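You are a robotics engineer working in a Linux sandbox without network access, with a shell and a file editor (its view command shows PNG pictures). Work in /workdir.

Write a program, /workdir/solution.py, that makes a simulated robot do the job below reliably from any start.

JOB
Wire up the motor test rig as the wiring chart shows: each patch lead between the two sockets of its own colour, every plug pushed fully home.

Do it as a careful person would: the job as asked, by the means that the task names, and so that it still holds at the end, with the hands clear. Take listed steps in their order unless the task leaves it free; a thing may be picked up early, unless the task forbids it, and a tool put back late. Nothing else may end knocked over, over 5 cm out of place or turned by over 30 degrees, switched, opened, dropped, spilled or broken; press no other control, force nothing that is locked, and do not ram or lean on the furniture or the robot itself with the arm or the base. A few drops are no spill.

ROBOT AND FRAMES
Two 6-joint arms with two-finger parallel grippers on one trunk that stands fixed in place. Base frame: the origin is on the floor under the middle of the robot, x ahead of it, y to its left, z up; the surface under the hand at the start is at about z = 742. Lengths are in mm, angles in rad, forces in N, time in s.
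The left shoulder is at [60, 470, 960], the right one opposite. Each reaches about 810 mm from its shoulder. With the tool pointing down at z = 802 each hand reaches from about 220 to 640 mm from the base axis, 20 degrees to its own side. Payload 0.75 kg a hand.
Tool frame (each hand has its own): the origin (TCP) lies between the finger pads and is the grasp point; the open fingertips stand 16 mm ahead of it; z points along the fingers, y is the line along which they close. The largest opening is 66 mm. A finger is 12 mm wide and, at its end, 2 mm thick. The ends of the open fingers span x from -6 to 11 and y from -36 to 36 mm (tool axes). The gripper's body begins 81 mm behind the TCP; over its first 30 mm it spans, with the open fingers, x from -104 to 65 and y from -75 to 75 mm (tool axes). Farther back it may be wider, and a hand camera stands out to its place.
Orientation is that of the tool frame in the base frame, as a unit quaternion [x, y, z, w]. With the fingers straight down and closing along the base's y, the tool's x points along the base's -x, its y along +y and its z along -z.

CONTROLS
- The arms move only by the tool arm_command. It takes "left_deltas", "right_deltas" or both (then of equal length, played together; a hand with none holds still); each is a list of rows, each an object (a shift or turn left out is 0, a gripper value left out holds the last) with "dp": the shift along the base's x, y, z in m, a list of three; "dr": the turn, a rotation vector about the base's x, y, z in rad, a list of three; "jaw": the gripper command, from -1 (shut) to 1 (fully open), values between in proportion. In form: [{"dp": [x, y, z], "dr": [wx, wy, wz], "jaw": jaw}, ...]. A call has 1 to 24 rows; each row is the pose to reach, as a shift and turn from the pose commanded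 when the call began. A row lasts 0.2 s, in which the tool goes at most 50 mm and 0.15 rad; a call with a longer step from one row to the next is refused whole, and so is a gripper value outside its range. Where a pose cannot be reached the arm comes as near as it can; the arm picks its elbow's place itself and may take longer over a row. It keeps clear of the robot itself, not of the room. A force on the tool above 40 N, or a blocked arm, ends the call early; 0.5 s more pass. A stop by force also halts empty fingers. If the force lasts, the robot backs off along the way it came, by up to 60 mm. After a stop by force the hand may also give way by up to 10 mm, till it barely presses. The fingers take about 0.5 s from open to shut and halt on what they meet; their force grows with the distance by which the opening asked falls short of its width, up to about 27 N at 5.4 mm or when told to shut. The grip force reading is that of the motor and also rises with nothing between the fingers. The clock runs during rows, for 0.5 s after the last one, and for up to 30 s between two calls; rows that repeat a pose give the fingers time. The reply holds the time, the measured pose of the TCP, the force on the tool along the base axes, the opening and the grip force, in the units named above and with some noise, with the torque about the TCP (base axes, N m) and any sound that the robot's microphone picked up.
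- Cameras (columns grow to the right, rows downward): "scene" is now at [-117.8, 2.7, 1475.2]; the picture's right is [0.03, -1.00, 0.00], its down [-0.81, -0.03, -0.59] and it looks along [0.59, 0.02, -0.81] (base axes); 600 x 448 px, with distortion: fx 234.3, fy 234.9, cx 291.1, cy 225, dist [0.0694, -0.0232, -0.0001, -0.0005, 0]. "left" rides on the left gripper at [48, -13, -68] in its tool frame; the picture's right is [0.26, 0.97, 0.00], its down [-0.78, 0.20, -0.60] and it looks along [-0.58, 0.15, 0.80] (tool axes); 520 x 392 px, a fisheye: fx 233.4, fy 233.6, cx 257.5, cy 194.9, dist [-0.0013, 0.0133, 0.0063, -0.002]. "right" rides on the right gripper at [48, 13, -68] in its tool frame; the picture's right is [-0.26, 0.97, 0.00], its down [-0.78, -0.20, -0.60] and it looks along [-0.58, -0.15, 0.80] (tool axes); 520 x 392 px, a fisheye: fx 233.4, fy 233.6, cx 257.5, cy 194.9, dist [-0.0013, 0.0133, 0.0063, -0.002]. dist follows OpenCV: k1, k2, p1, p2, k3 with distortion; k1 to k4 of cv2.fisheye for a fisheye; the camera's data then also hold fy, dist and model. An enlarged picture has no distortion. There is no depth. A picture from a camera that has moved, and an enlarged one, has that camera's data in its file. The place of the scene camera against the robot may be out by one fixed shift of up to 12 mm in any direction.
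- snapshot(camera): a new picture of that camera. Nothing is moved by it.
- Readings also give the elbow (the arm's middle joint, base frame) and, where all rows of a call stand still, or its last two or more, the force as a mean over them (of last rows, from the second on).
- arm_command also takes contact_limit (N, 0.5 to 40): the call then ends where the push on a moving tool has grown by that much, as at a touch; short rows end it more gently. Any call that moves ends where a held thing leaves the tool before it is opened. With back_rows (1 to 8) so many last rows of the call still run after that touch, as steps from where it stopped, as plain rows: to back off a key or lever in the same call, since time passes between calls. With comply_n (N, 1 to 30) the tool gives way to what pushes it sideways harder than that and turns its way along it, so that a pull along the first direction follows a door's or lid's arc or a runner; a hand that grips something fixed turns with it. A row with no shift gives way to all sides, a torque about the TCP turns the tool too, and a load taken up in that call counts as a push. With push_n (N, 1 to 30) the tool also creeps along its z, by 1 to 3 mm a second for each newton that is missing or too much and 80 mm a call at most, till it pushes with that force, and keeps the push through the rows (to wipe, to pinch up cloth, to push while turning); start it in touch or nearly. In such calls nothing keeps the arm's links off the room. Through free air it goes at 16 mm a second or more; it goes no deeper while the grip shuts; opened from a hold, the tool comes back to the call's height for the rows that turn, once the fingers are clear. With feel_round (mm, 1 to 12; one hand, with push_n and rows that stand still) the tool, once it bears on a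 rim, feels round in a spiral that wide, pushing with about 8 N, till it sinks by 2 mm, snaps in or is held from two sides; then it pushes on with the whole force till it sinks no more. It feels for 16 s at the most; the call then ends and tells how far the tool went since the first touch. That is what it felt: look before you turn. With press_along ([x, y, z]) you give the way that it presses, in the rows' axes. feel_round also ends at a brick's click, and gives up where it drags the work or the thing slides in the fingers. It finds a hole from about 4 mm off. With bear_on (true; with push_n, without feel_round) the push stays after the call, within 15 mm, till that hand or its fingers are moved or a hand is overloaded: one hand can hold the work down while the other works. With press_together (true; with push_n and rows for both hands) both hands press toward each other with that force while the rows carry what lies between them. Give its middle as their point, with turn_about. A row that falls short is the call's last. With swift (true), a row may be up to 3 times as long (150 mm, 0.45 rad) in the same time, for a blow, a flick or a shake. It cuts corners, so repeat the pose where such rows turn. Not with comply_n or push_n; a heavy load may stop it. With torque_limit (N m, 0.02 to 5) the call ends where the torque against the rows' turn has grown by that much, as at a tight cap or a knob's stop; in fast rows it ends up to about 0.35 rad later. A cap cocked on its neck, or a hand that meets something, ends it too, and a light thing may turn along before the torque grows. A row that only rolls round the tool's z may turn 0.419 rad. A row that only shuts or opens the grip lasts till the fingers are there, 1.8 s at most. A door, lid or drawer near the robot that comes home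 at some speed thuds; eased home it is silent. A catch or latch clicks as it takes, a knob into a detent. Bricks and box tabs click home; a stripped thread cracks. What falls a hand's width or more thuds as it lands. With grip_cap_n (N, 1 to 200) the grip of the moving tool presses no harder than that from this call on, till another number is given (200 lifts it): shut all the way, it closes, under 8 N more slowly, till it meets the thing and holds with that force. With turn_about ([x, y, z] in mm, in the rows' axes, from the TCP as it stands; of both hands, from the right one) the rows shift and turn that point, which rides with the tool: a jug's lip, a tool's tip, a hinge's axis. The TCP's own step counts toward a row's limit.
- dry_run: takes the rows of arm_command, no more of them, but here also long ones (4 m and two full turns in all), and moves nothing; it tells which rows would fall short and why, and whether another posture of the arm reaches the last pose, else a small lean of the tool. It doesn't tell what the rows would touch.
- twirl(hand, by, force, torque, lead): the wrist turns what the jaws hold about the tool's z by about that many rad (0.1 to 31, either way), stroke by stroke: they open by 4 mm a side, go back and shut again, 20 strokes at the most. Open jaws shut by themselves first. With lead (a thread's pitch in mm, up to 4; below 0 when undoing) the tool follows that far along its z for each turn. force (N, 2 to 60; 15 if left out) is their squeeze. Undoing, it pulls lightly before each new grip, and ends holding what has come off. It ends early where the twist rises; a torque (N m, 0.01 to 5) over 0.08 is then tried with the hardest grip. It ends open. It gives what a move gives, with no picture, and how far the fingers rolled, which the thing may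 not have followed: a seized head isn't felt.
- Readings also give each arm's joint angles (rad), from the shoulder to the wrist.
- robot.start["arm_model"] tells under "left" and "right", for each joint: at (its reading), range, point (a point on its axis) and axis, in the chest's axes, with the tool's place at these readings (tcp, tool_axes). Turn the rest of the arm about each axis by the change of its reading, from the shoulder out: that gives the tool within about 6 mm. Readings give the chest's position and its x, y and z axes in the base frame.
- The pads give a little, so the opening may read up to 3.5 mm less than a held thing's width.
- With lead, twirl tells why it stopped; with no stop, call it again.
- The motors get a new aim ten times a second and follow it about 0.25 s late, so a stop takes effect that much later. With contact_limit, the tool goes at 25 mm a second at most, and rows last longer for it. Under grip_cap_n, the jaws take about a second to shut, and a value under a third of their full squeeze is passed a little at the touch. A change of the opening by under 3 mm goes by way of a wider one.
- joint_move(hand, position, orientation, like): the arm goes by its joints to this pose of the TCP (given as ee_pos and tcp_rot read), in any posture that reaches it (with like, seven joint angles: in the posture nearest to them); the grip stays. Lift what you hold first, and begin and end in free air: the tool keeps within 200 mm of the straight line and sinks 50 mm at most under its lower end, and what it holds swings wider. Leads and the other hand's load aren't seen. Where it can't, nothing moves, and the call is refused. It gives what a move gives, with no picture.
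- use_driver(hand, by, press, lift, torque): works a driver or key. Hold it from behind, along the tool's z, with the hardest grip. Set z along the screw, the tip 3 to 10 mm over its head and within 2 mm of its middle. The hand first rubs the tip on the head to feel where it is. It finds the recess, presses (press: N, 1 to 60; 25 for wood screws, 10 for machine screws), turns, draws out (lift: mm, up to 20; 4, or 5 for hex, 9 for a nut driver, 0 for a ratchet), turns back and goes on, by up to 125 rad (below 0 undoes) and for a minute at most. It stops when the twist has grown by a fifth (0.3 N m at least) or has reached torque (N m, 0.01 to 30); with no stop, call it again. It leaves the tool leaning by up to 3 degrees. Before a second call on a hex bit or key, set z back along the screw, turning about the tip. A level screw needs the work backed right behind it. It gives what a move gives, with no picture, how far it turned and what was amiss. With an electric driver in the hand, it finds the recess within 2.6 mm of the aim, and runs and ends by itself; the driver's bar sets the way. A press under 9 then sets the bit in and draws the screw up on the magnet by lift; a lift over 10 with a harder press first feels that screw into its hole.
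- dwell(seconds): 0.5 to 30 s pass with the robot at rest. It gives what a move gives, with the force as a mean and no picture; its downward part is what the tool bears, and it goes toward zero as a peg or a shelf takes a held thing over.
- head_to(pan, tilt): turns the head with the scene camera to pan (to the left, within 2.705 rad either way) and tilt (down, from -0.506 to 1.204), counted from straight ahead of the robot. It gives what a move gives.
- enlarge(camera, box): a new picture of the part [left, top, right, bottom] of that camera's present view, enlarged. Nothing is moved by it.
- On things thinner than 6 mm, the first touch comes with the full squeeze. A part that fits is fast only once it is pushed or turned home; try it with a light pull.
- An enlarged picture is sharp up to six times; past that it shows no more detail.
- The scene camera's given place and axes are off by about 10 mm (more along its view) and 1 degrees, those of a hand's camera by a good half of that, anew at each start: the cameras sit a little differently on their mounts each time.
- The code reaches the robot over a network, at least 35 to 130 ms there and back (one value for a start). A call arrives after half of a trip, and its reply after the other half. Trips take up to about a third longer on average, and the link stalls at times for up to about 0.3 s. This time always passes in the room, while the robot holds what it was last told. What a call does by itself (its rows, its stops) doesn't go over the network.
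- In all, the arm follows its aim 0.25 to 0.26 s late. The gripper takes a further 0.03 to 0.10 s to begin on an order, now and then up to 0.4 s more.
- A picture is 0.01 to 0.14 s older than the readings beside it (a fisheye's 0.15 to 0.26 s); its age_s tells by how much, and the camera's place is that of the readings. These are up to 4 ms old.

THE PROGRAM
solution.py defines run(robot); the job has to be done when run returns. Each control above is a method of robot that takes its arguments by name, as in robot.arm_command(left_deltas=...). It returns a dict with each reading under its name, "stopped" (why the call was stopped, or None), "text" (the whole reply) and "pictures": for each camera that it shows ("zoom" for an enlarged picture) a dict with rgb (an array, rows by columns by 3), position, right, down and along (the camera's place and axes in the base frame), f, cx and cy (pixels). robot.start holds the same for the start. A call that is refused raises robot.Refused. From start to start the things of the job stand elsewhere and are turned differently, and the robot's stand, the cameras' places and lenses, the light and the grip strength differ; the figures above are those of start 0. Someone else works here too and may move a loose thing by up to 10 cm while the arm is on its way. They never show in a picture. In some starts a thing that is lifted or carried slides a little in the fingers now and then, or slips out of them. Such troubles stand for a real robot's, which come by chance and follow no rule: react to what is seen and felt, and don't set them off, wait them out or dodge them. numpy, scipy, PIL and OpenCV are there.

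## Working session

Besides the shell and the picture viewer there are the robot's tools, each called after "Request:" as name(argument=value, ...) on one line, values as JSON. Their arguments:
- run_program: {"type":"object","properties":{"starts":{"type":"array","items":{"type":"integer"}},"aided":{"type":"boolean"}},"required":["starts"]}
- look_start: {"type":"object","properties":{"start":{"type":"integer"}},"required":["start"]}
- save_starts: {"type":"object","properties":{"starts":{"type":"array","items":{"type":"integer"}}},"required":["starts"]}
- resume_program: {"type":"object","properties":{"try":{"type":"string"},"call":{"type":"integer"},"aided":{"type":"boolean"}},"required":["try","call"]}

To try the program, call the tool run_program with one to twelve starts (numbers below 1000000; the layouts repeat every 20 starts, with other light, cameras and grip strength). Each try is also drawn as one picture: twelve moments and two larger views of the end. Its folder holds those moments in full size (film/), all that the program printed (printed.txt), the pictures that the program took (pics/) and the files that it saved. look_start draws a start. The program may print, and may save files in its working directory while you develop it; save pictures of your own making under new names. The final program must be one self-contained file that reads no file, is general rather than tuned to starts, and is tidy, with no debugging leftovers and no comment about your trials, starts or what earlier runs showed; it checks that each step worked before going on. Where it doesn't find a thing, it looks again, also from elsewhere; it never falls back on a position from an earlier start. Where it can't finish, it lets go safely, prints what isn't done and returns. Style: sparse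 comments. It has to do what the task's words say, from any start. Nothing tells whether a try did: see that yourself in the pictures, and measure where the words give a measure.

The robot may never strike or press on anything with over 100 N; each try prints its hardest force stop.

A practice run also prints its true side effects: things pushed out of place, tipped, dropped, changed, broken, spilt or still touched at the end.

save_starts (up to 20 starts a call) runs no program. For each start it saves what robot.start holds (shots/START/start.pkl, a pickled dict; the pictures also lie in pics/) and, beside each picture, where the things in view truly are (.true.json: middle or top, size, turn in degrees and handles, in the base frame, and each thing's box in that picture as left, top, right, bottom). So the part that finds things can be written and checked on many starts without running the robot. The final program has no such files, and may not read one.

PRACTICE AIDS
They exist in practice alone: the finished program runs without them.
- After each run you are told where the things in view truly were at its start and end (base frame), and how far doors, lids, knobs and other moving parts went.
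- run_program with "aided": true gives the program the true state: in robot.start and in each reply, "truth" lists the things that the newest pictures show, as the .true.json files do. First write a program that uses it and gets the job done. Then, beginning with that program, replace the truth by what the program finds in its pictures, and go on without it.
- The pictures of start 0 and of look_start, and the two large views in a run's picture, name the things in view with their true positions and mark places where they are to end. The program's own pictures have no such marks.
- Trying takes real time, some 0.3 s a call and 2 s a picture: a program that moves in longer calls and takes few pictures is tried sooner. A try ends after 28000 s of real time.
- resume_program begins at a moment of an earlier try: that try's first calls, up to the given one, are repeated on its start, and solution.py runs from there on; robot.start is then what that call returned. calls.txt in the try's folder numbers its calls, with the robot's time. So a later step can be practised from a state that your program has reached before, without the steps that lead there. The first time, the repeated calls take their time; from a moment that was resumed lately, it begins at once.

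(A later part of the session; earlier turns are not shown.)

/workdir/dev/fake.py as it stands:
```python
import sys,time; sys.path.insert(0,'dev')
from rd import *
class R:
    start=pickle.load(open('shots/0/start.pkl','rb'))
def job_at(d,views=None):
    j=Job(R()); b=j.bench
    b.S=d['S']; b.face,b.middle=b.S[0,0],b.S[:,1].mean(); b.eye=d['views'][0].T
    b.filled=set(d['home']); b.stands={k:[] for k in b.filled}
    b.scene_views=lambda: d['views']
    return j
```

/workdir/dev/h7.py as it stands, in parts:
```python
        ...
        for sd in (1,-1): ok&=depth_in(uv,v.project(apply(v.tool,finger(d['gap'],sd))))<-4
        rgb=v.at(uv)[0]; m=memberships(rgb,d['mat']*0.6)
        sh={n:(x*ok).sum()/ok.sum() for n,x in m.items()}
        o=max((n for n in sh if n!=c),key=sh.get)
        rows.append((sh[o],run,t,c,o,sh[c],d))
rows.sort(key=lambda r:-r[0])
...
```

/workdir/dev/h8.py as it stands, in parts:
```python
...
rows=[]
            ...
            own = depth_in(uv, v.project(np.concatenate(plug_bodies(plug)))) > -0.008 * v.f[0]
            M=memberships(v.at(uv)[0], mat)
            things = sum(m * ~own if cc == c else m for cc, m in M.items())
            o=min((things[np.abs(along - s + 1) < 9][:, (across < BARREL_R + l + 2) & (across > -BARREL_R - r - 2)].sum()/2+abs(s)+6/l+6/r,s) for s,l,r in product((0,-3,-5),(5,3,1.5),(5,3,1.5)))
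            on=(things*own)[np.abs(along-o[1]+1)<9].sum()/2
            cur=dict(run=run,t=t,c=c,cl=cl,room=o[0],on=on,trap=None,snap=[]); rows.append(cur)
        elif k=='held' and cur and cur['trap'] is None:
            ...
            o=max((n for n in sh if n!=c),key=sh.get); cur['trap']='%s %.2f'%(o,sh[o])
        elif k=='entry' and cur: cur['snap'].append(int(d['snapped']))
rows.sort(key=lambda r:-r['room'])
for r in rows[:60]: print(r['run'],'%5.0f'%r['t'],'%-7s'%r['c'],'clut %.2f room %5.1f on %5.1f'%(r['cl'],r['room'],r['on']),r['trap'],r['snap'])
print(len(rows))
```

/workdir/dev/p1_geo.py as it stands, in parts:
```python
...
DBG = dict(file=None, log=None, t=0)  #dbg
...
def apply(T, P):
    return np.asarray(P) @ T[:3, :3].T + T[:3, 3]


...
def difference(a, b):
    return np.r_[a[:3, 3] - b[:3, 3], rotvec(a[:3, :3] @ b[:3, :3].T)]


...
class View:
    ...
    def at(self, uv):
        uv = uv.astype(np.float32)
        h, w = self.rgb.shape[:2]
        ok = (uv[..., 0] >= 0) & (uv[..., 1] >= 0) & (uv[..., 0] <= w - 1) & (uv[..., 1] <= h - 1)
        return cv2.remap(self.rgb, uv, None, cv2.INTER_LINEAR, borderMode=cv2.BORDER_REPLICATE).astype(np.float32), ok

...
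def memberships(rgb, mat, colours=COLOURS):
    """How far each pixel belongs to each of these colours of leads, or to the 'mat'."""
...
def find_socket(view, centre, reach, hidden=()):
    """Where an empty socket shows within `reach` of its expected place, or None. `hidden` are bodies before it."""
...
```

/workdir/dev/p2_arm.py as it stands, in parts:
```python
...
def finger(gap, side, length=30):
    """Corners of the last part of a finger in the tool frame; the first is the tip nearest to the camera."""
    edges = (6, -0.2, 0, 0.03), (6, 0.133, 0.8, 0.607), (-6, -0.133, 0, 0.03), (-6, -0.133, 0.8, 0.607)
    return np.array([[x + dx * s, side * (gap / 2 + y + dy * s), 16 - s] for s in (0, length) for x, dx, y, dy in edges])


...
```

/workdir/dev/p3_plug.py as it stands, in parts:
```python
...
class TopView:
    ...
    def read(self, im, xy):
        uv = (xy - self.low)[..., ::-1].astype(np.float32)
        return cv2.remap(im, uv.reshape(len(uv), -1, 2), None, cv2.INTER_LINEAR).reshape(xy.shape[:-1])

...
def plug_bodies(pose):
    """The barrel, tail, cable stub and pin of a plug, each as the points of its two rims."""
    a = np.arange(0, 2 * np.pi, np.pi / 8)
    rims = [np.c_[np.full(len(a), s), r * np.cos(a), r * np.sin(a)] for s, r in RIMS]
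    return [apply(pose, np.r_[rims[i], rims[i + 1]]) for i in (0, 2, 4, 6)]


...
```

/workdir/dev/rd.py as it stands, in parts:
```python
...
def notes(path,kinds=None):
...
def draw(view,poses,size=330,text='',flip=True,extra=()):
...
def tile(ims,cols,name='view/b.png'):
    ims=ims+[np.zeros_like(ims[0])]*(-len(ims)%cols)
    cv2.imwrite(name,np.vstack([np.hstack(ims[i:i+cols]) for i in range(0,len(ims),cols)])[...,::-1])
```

```bash
cd /workdir && sed -i "s/int(d\['snapped'\])/int(d.get('snapped',9))/" dev/h8.py && time python3 dev/h8.py
```

```text
014_start25   225 green   clut 0.47 room 109.7 on  81.5 None []
014_start25   326 red     clut 2.91 room 106.5 on  75.5 black 0.20 [0, 0]
014_start25   444 green   clut 1.42 room  80.9 on  77.0 red 0.18 [0, 0, 0, 0, 0, 0, 0, 0, 0]
014_start20   616 red     clut 1.44 room  80.0 on  36.4 None []
014_start20   453 orange  clut 2.17 room  74.5 on  22.1 None []
014_start25   272 green   clut 2.26 room  58.8 on   9.0 None []
014_start25   248 red     clut 0.42 room  47.7 on  13.8 None []
014_start20   777 orange  clut 1.16 room  45.8 on  36.0 brown 0.01 [1]
014_start21   665 orange  clut 1.00 room  45.0 on  32.5 brown 0.02 [1]
014_start25  1067 yellow  clut 0.10 room  41.8 on   2.7 orange 0.00 [1]
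014_start25   119 white   clut 0.26 room  37.2 on  32.6 None []
014_start25   163 white   clut 0.37 room  33.9 on  29.4 None []
014_start23  3701 red     clut 2.78 room  33.3 on  22.2 brown 0.00 [1]
014_start20   811 white   clut 0.88 room  31.2 on   8.4 purple 0.00 [1]
014_start25   640 red     clut 1.70 room  29.8 on  18.3 None []
014_start25   971 orange  clut 0.71 room  29.7 on  26.3 brown 0.00 [1]
014_start21   697 orange  clut 2.86 room  28.7 on  25.5 brown 0.00 [0, 1]
014_start25   661 red     clut 0.68 room  28.6 on  20.0 brown 0.00 [0]
014_start25  1032 orange  clut 2.23 room  28.4 on  24.8 blue 0.48 [1]
014_start20   728 orange  clut 1.47 room  26.7 on  20.5 brown 0.02 []
014_start23  3486 orange  clut 1.42 room  26.3 on  21.6 brown 0.01 [0, 0, 0, 0, 0, 0, 0, 1]
014_start21   642 orange  clut 0.85 room  24.8 on  21.8 None []
014_start21   917 red     clut 0.85 room  24.0 on  20.4 brown 0.00 [1]
014_start20   419 brown   clut 0.52 room  23.6 on  18.7 orange 0.12 [1]
014_start20   873 white   clut 1.60 room  22.6 on   3.7 black 0.00 [1]
014_start20   387 brown   clut 0.39 room  21.7 on  17.7 orange 0.04 [1]
014_start25   393 red     clut 0.93 room  21.4 on  16.7 brown 0.00 [1]
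014_start20   668 orange  clut 1.10 room  21.1 on  17.1 brown 0.01 [1]
014_start20   511 yellow  clut 0.44 room  20.8 on  17.7 orange 0.00 [1]
014_start25  1171 white   clut 0.45 room  19.7 on  16.9 black 0.01 [1]
014_start20   582 red     clut 0.77 room  19.7 on  16.3 brown 0.00 [1]
014_start23  3668 red     clut 0.82 room  19.4 on  15.8 brown 0.00 [1]
014_start21   500 red     clut 0.67 room  19.3 on  15.3 brown 0.00 [1]
014_start25   289 red     clut 0.71 room  19.0 on  15.9 brown 0.00 [1]
014_start21   401 purple  clut 0.40 room  18.3 on  13.6 red 0.00 [1]
014_start25   935 brown   clut 0.39 room  18.1 on  14.6 orange 0.09 [1]
013_start1   114 red     clut 0.65 room  18.0 on  15.3 None []
013_start3   117 red     clut 0.65 room  17.5 on  14.6 None []
014_start21   535 red     clut 2.47 room  17.4 on  14.2 white 0.15 [0, 0, 0]
013_start1   140 purple  clut 0.40 room  16.9 on  13.9 blue 0.01 [9]
014_start20   545 white   clut 1.51 room  16.4 on   5.2 None []
014_start21   433 brown   clut 0.35 room  16.0 on  12.6 orange 0.02 [1]
014_start25    95 white   clut 0.20 room  16.0 on  12.2 None []
014_start21   464 brown   clut 0.33 room  15.9 on  11.1 orange 0.04 [1]
014_start25   900 brown   clut 0.42 room  15.6 on  12.4 orange 0.10 [1]
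014_start21   606 red     clut 0.73 room  15.3 on  12.4 black 0.00 [1]
014_start23  3354 blue    clut 0.17 room  15.0 on   9.9 white 0.05 [0, 0, 0, 0, 0, 0, 0, 0, 0]
014_start25   836 purple  clut 0.46 room  14.1 on  10.9 white 0.00 [1]
014_start20   321 purple  clut 0.63 room  14.0 on   9.8 blue 0.01 [1]
014_start20   636 red     clut 0.78 room  13.6 on  10.5 brown 0.00 [1]
013_start5   111 red     clut 0.80 room  13.2 on  10.1 None []
014_start23   129 white   clut 0.20 room  12.8 on   9.4 black 0.01 [1]
013_start0   104 red     clut 0.73 room  12.8 on   9.5 None []
014_start25   868 purple  clut 0.40 room  12.1 on   8.9 blue 0.00 [1]
013_start5   141 purple  clut 0.45 room  11.2 on   8.0 red 0.00 [9, 9, 9, 9, 9, 9, 9, 9, 9]
014_start21   324 blue    clut 0.06 room  11.0 on   5.9 purple 0.00 [1]
013_start0   132 purple  clut 0.51 room  10.5 on   7.6 blue 0.02 [9]
014_start20   193 black   clut 0.02 room  10.2 on   1.7 brown 0.07 [1]
014_start21   779 yellow  clut 0.24 room  10.2 on   7.4 orange 0.03 [0, 0, 1]
014_start20   478 yellow  clut 0.33 room   9.8 on   6.8 orange 0.01 [1]
99
real	0m2.387s
user	0m2.264s
sys	0m0.210s
```

```bash
cd /workdir && python3 - <<'E'
s=open('dev/h8.py').read()
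s=s.replace("""            M=memberships(v.at(uv)[0], mat)
            things = sum(m * ~own if cc == c else m for cc, m in M.items())
""","""            things = np.min([sum(m * ~own if cc == c else m for cc, m in memberships(v.at(uv)[0], mat*l).items()) for l in (1,0.6,0.35)],0)
""").replace("cur=dict(","cur=dict(d=d,").replace("rows[:60]","rows[:30]")
s+="""
tile([draw(r['d']['view'],[],320,'%s %.0f %s %.0f'%(r['run'][-7:],r['t'],r['c'],r['room'])) for r in rows[:20]],5)
"""
open('dev/h8.py','w').write(s)
E
python3 dev/h8.py
```

```text
014_start25   225 green   clut 0.47 room 109.5 on  81.5 None []
014_start25   326 red     clut 2.91 room  98.5 on  72.9 black 0.20 [0, 0]
014_start25   444 green   clut 1.42 room  72.3 on  69.4 red 0.18 [0, 0, 0, 0, 0, 0, 0, 0, 0]
014_start20   616 red     clut 1.44 room  60.5 on  25.8 None []
014_start25   272 green   clut 2.26 room  52.1 on   7.2 None []
014_start20   453 orange  clut 2.17 room  50.8 on   7.6 None []
014_start25   248 red     clut 0.42 room  38.3 on   9.5 None []
014_start25   640 red     clut 1.70 room  20.1 on  11.6 None []
014_start23  3701 red     clut 2.78 room  19.7 on  15.4 brown 0.00 [1]
014_start20   419 brown   clut 0.52 room  18.0 on  14.9 orange 0.12 [1]
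014_start21   665 orange  clut 1.00 room  17.6 on  11.2 brown 0.02 [1]
014_start25  1067 yellow  clut 0.10 room  17.4 on   0.9 orange 0.00 [1]
014_start25   661 red     clut 0.68 room  17.4 on  14.1 brown 0.00 [0]
014_start20   811 white   clut 0.88 room  17.2 on   0.8 purple 0.00 [1]
014_start20   387 brown   clut 0.39 room  17.2 on  14.4 orange 0.04 [1]
014_start23  3668 red     clut 0.82 room  16.2 on  12.8 brown 0.00 [1]
014_start20   873 white   clut 1.60 room  16.0 on   0.0 black 0.00 [1]
014_start25   935 brown   clut 0.39 room  15.1 on  12.3 orange 0.09 [1]
014_start25   289 red     clut 0.71 room  15.0 on  12.0 brown 0.00 [1]
014_start25   900 brown   clut 0.42 room  14.4 on  11.5 orange 0.10 [1]
013_start1   140 purple  clut 0.40 room  14.4 on  11.6 blue 0.01 [9]
014_start21   433 brown   clut 0.35 room  13.9 on  11.2 orange 0.02 [1]
014_start25   971 orange  clut 0.71 room  13.7 on  10.5 brown 0.00 [1]
014_start21   917 red     clut 0.85 room  13.5 on  10.7 brown 0.00 [1]
014_start20   582 red     clut 0.77 room  13.1 on  10.0 brown 0.00 [1]
014_start20   777 orange  clut 1.16 room  13.1 on   8.6 brown 0.01 [1]
013_start1   114 red     clut 0.65 room  13.1 on  10.4 None []
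014_start25   836 purple  clut 0.46 room  12.9 on   9.8 white 0.00 [1]
014_start21   500 red     clut 0.67 room  12.9 on   9.3 brown 0.00 [1]
014_start25   393 red     clut 0.93 room  12.4 on   8.9 brown 0.00 [1]
99
```

View /workdir/view/b.png

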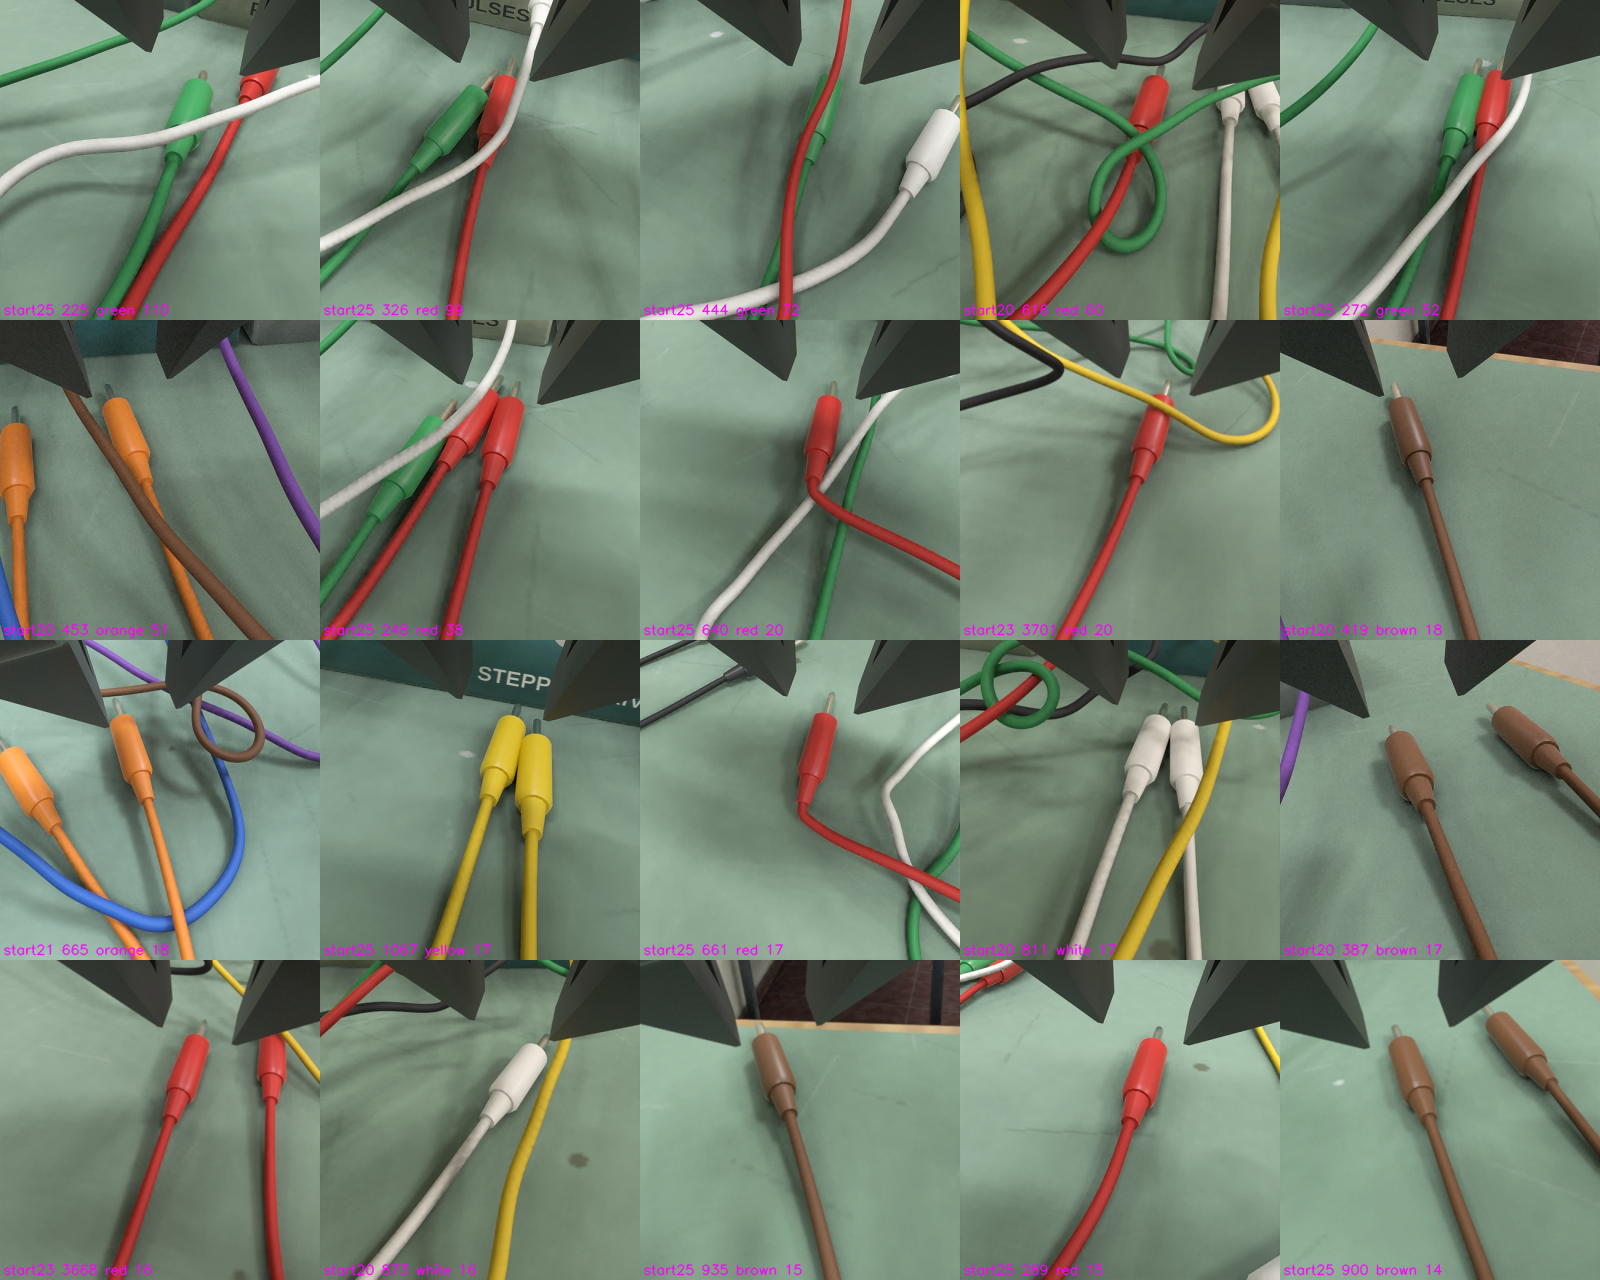

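```bash
cd /workdir && python3 - <<'E'
s=open('dev/h7.py').read()
a=s.index("        rgb=v.at(uv)[0]"); b=s.index("rows.sort")
s=s[:a]+"""        rgb=v.at(uv)[0]
        f=np.min([sum(m for cc,m in memberships(rgb,d['mat']*l).items() if cc!=c) for l in (1.5,1,0.6,0.35)],0)
        rows.append(((f*ok).sum()/ok.sum(),run,t,c,'',ok.mean(),d))
"""+s[b:]
s=s.replace("rows[:20]","rows[:15]")
open('dev/h9.py','w').write(s)
E
python3 dev/h9.py; sed -i 's/for l in (1,0.6,0.35)/for l in (1.5,1,0.6,0.35)/; s/^tile.*//' dev/h8.py; python3 dev/h8.py | head -16
```

```text
0.470 014_start25 1042 orange  own 0.78
0.387 014_start25 337 red  own 0.80
0.319 014_start23 2597 yellow  own 0.79
0.216 014_start21 546 red  own 0.77
0.100 014_start25 453 green  own 0.78
0.048 014_start23 1863 orange  own 0.62
0.046 014_start23 2992 blue  own 0.62
0.046 014_start23 392 blue  own 0.64
0.041 014_start23 3366 blue  own 0.59
0.025 014_start23 676 blue  own 0.64
0.023 014_start23 3153 blue  own 0.60
0.019 014_start23 523 blue  own 0.63
0.018 014_start20 366 purple  own 0.66
0.018 014_start20 397 brown  own 0.65
0.016 014_start23 1591 brown  own 0.66
104
014_start25   225 green   clut 0.47 room 107.3 on  79.6 None []
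014_start25   326 red     clut 2.91 room  87.7 on  64.8 black 0.20 [0, 0]
014_start25   444 green   clut 1.42 room  71.8 on  68.9 red 0.18 [0, 0, 0, 0, 0, 0, 0, 0, 0]
014_start20   616 red     clut 1.44 room  59.7 on  25.1 None []
014_start20   453 orange  clut 2.17 room  50.8 on   7.6 None []
014_start25   272 green   clut 2.26 room  50.6 on   6.8 None []
014_start25   248 red     clut 0.42 room  36.8 on   9.3 None []
014_start25   640 red     clut 1.70 room  19.8 on  11.3 None []
014_start23  3701 red     clut 2.78 room  19.7 on  15.4 brown 0.00 [1]
014_start25  1067 yellow  clut 0.10 room  17.3 on   0.9 orange 0.00 [1]
014_start25   661 red     clut 0.68 room  17.1 on  13.8 brown 0.00 [0]
014_start21   665 orange  clut 1.00 room  16.8 on  10.5 brown 0.02 [1]
014_start20   811 white   clut 0.88 room  16.6 on   0.8 purple 0.00 [1]
014_start23  3668 red     clut 0.82 room  16.2 on  12.8 brown 0.00 [1]
014_start20   873 white   clut 1.60 room  15.5 on   0.0 black 0.00 [1]
014_start25   289 red     clut 0.71 room  15.0 on  12.0 brown 0.00 [1]
```

View /workdir/view/b.png

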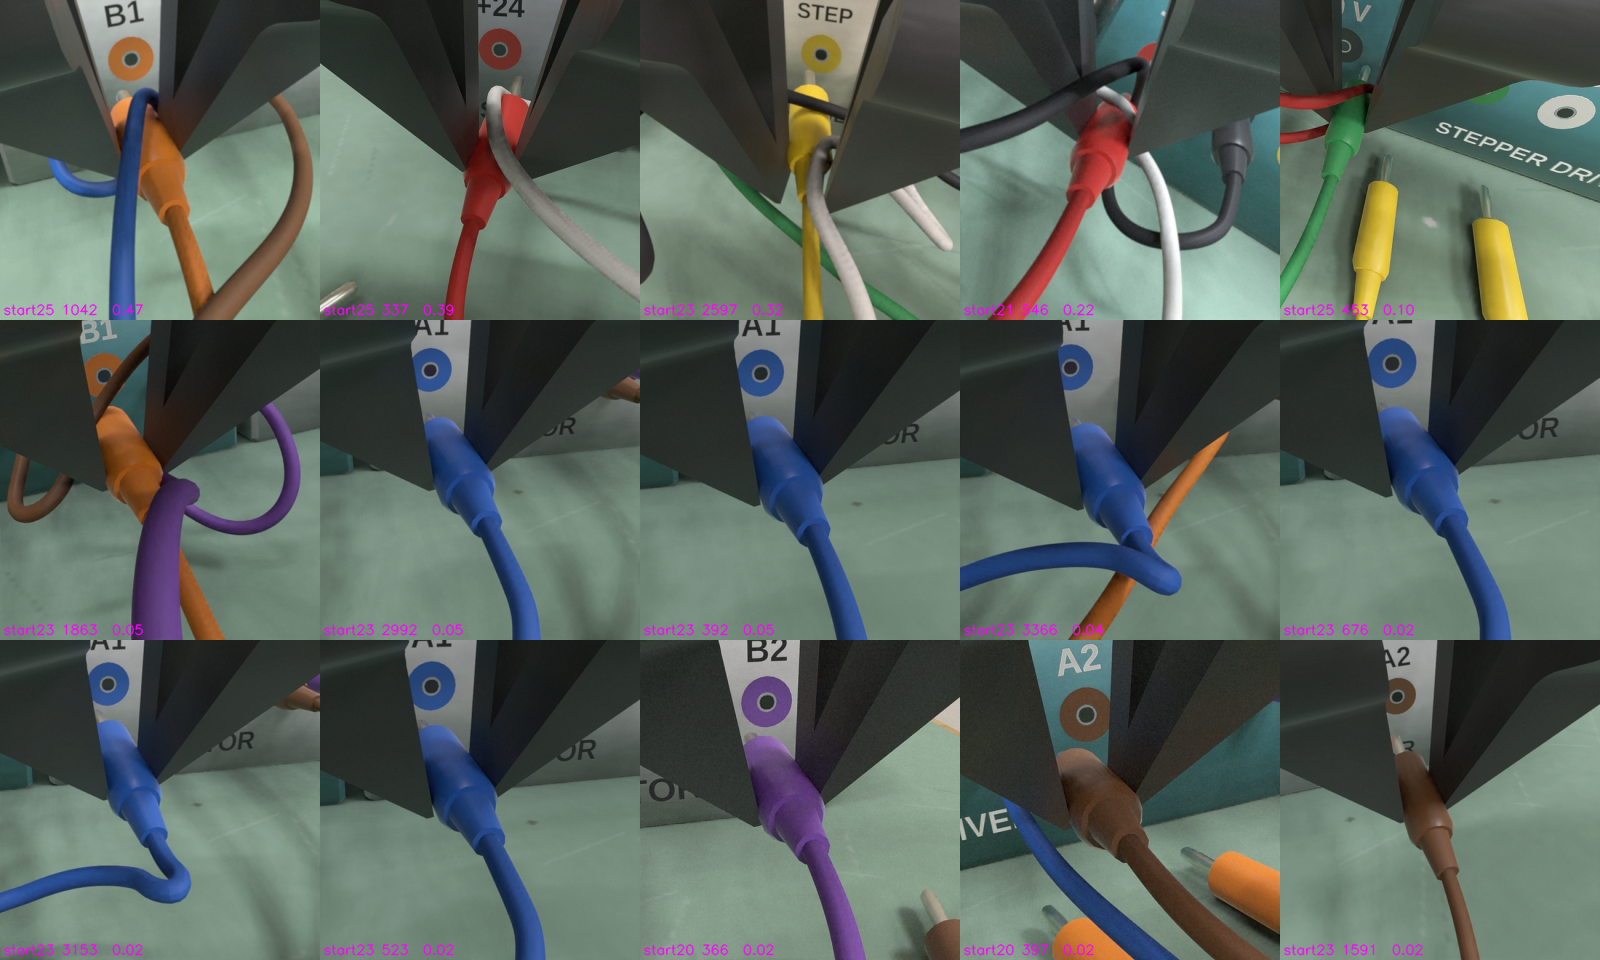

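```bash
cd /workdir && cat > dev/m2.py <<'E'
import sys; sys.path.insert(0,'dev')
from rd import *
for run in sys.argv[1:]:
    N=list(notes('runs/'+run,('move','held','hover')))
    A={'held':[],'hover':[],'entry':[]}
    for i,(k,t,d) in enumerate(N):
        if k in('held','hover'):
            m=N[i-1][2]; A[k].append((t,np.linalg.norm(difference(m['goal'],m['read'])[:3])))
            if k=='held' and N[i+1][0]=='move':
                m=N[i+1][2]; A['entry'].append((t,np.linalg.norm(difference(m['goal'],m['read'])[:3])))
    for k,a in A.items():
        a=np.array(a); print(run,k,len(a),np.percentile(a[:,1],[50,80,90]).round(1),' '.join('%.0f:%.0f'%tuple(x) for x in a if x[1]>3.5))
E
python3 dev/m2.py 014_start20 014_start21 014_start23 014_start25; grep -n "" runs/014_start25/log.txt | awk -F: '$2+0>=437 && $2+0<=475' | cut -c1-200
```

```text
014_start20 held 20 [1.6 2.5 3. ] 235:6
014_start20 hover 22 [2.7 3.  3.3] 
014_start20 entry 20 [1.3 1.9 2.5] 235:5
014_start21 held 35 [2.8 4.2 6. ] 254:4 443:4 475:4 546:19 558:19 572:14 585:5 616:4 789:5 1012:7 1024:4
014_start21 hover 25 [2.8 4.4 4.8] 123:5 244:5 500:5 743:4 779:4 880:5 1003:4 1077:5
014_start21 entry 35 [2.1 3.3 5. ] 205:4 379:4 558:8 572:17 585:26 804:4 1012:6
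014_start23 held 211 [2.2 3.3 3.8] 171:4 287:19 289:5 359:4 814:5 919:4 1084:4 1220:4 1266:4 1324:4 1440:4 1614:4 1874:4 1887:6 1898:5 1933:4 2060:4 2153:4 2609:7 2620:9 2632:10 2643:7 2655:6 2895:4 3377:4 3412:4 3578:4 3644:4 3712:4
014_start23 hover 43 [2.8 3.5 3.8] 103:4 129:4 162:4 259:4 1015:4 2587:7 2849:4 3599:4 3668:5 3701:4
014_start23 entry 211 [1.8 2.7 3.2] 287:5 415:4 757:4 1497:4 1874:4 1887:4 2609:4 2620:5 2632:4 2643:6 3496:4 3578:4
014_start25 held 32 [ 3.1 38.4 44.1] 337:4 358:6 378:5 453:64 472:48 492:46 511:44 530:41 548:40 568:41 588:31 606:24 846:4 878:4 1080:5
014_start25 hover 28 [2.4 3.4 4. ] 766:5 836:4 900:5 1137:4 1171:4
014_start25 entry 32 [ 3.  11.1 19.8] 337:5 378:4 453:50 472:24 492:20 511:22 530:19 548:15 568:10 588:11 606:6 1042:4
197: 438.2 stands 4:-0.3 2:0.7 5:1.2 0:0.8 proud []
198: 438.2 order ['green', 'black', 'blue', 'purple', 'brown', 'orange', 'yellow', 'white']
199: 438.2 == way green cost 4.2 [399.34 200.14] -35 to 8 79.0 left 15
200: 443.6 hover green share 0.65 h 2.0 shift [-1.37  0.63  2.03] [3.66 5.26 0.62] q [ 0.67  0.4   1.97 -0.07  0.54  0.08]
201: 443.6   room [82.41  0.    5.    5.  ]
202: 444.9   settle [-0.32 -0.36  0.3 ]
203: 446.9 down miss [ 1.95  0.18 -1.29] tip z -1.3 [-3.4  2.2  2.3]
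204: 448.8 shut 10.1 [ 5.46  1.21 -0.52] [-3.83  2.47  1.65]
205: 453.2 held share 0.78 [1.24 0.11 0.51] [ 0.   -1.22  0.17] q [ 0.72  0.78  1.32 -0.21  0.85  0.9 ]
206: 453.2 socket None [0 0]
207: 453.2 STOP stopped in row 7 (left hand): the arm was blocked; the commanded pose is now the measured one
208: 455.2 STOP stopped in row 10 (left hand): the force on the tool passed its limit at 40 N (the readings are from after the stop); the commanded pose is now the measured one
209: 457.7 STOP stopped in row 9 (left hand): the force on the tool passed its limit at 40 N (the readings are from after the stop); the commanded pose is now the measured one
210: 459.9 entry [ 1.33 50.55 -8.89] [  4.13  48.77 -16.81] [  9.5   46.68 -17.56] [-1.   3.2  0.7]
211: 459.9 STOP stopped in row 5 (left hand): the force on the tool passed its limit at 42 N (the readings are from after the stop); the commanded pose is now the measured one
212: 461.3   press 11 11.5 [ 16.49  39.77 -15.47] [4.31 2.34 1.77] [-1.4  1.4  3.8] 
213: 461.3 STOP stopped in row 4 (left hand): the force on the tool passed its limit at 40 N (the readings are from after the stop); the commanded pose is now the measured one
214: 462.6   press 16 16.0 [ 16.56  39.06 -15.42] [4.49 2.4  1.2 ] [-1.7  2.1  3.4] 
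215: 462.6 STOP stopped in row 4 (left hand): the force on the tool passed its limit at 40 N (the readings are from after the stop); the commanded pose is now the measured one
216: 464.0   press 21 16.0 [ 16.63  40.25 -14.54] [4.94 2.65 1.21] [-1.1  0.5  2.5] 
217: 464.0 STOP stopped in row 5 (left hand): the force on the tool passed its limit at 42 N (the readings are from after the stop); the commanded pose is now the measured one
218: 465.4   press 26 16.0 [ 16.53  41.19 -14.18] [5.4  2.77 1.13] [-2.6  0.8  3. ] 
219: 465.4 STOP stopped in row 5 (left hand): the force on the tool passed its limit at 40 N (the readings are from after the stop); the commanded pose is now the measured one
220: 466.8   press 0 16.0 [ 16.87  37.07 -13.2 ] [4.8  2.89 1.26] [-3.3  3.1  3.9] 
221: 468.6   press -12 -3.0 [ 4.26 27.3  -6.73] [2.19 2.49 2.24] [ 8.7 11.8 -3.8] 
222: 472.4 held share 0.29 [-3.03 -0.71  3.11] [-0.    2.57  0.02] q [ 0.74  0.77  1.29 -0.17  0.85  0.88]
223: 472.4 socket None [0 0]
```

```bash
cd /workdir && cat > dev/s5.py <<'E'
import sys; sys.path.insert(0,'dev')
from rd import *
rows=[]
for run in sys.argv[1:]:
    N=list(notes('runs/'+run,('held','socket')))
    for i,(k,t,d) in enumerate(N):
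        if k!='held': continue
        if 900<t<3300 and '23' in run and i%8: continue
        v=d['view']; s=N[i+1][2]
        f=find_socket(v,s['socket'],6,[apply(v.tool,finger(d['gap'],side,48)) for side in (1,-1)]+plug_bodies(d['seen']))
        rows.append((DBG['sock'][0],DBG['sock'][1],run,t,d,f,s['socket']))
rows.sort(key=lambda r:r[0])
print(np.array([r[0] for r in rows]))
low=[r for r in rows if 0.4<r[0]<0.77]
tile([draw(r[4]['view'],[],265,'%s %.0f %.2f %.2f'%(r[2][-2:],r[3],r[0],r[1]),extra=[r[5]]) for r in low[:30]],6)
E
python3 dev/s5.py 014_start20 014_start21 014_start23 014_start25
```

```text
[0.   0.   0.   0.   0.   0.   0.   0.   0.   0.   0.   0.   0.   0.1  0.17 0.28 0.3  0.35 0.56 0.7  0.7  0.71 0.73 0.73 0.76 0.76 0.76 0.77 0.77 0.77 0.77 0.77 0.77 0.77 0.77 0.77 0.78 0.78 0.78 0.78 0.78 0.78 0.79
 0.79 0.79 0.79 0.79 0.79 0.79 0.79 0.79 0.79 0.79 0.79 0.79 0.8  0.8  0.8  0.8  0.8  0.8  0.8  0.8  0.8  0.8  0.8  0.8  0.8  0.8  0.8  0.8  0.8  0.81 0.81 0.81 0.81 0.81 0.81 0.81 0.81 0.81 0.81 0.81 0.81 0.81 0.81
 0.81 0.81 0.81 0.81 0.81 0.81 0.81 0.81 0.81 0.81 0.81 0.82 0.82 0.82 0.82 0.82 0.82 0.82 0.82 0.82 0.82 0.82 0.82 0.82 0.82 0.82 0.82 0.82 0.83 0.83 0.83 0.83 0.83 0.83 0.83 0.83 0.83 0.83 0.83 0.83 0.83 0.83 0.83
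 0.83 0.83 0.84 0.84 0.84 0.84 0.84 0.84 0.84 0.84 0.84 0.84 0.84 0.85 0.85 0.85 0.85 0.85 0.85 0.85 0.85 0.85 0.85 0.85 0.85 0.86 0.86 0.86 0.86 0.86 0.86 0.86 0.86 0.86 0.86 0.86 0.86 0.87 0.87 0.87 0.87 0.87 0.87
 0.87 0.87 0.87 0.87 0.87 0.87 0.88 0.88 0.88 0.88 0.88 0.88 0.88 0.89 0.89 0.89 0.89 0.9  0.91 0.91 0.92]
```

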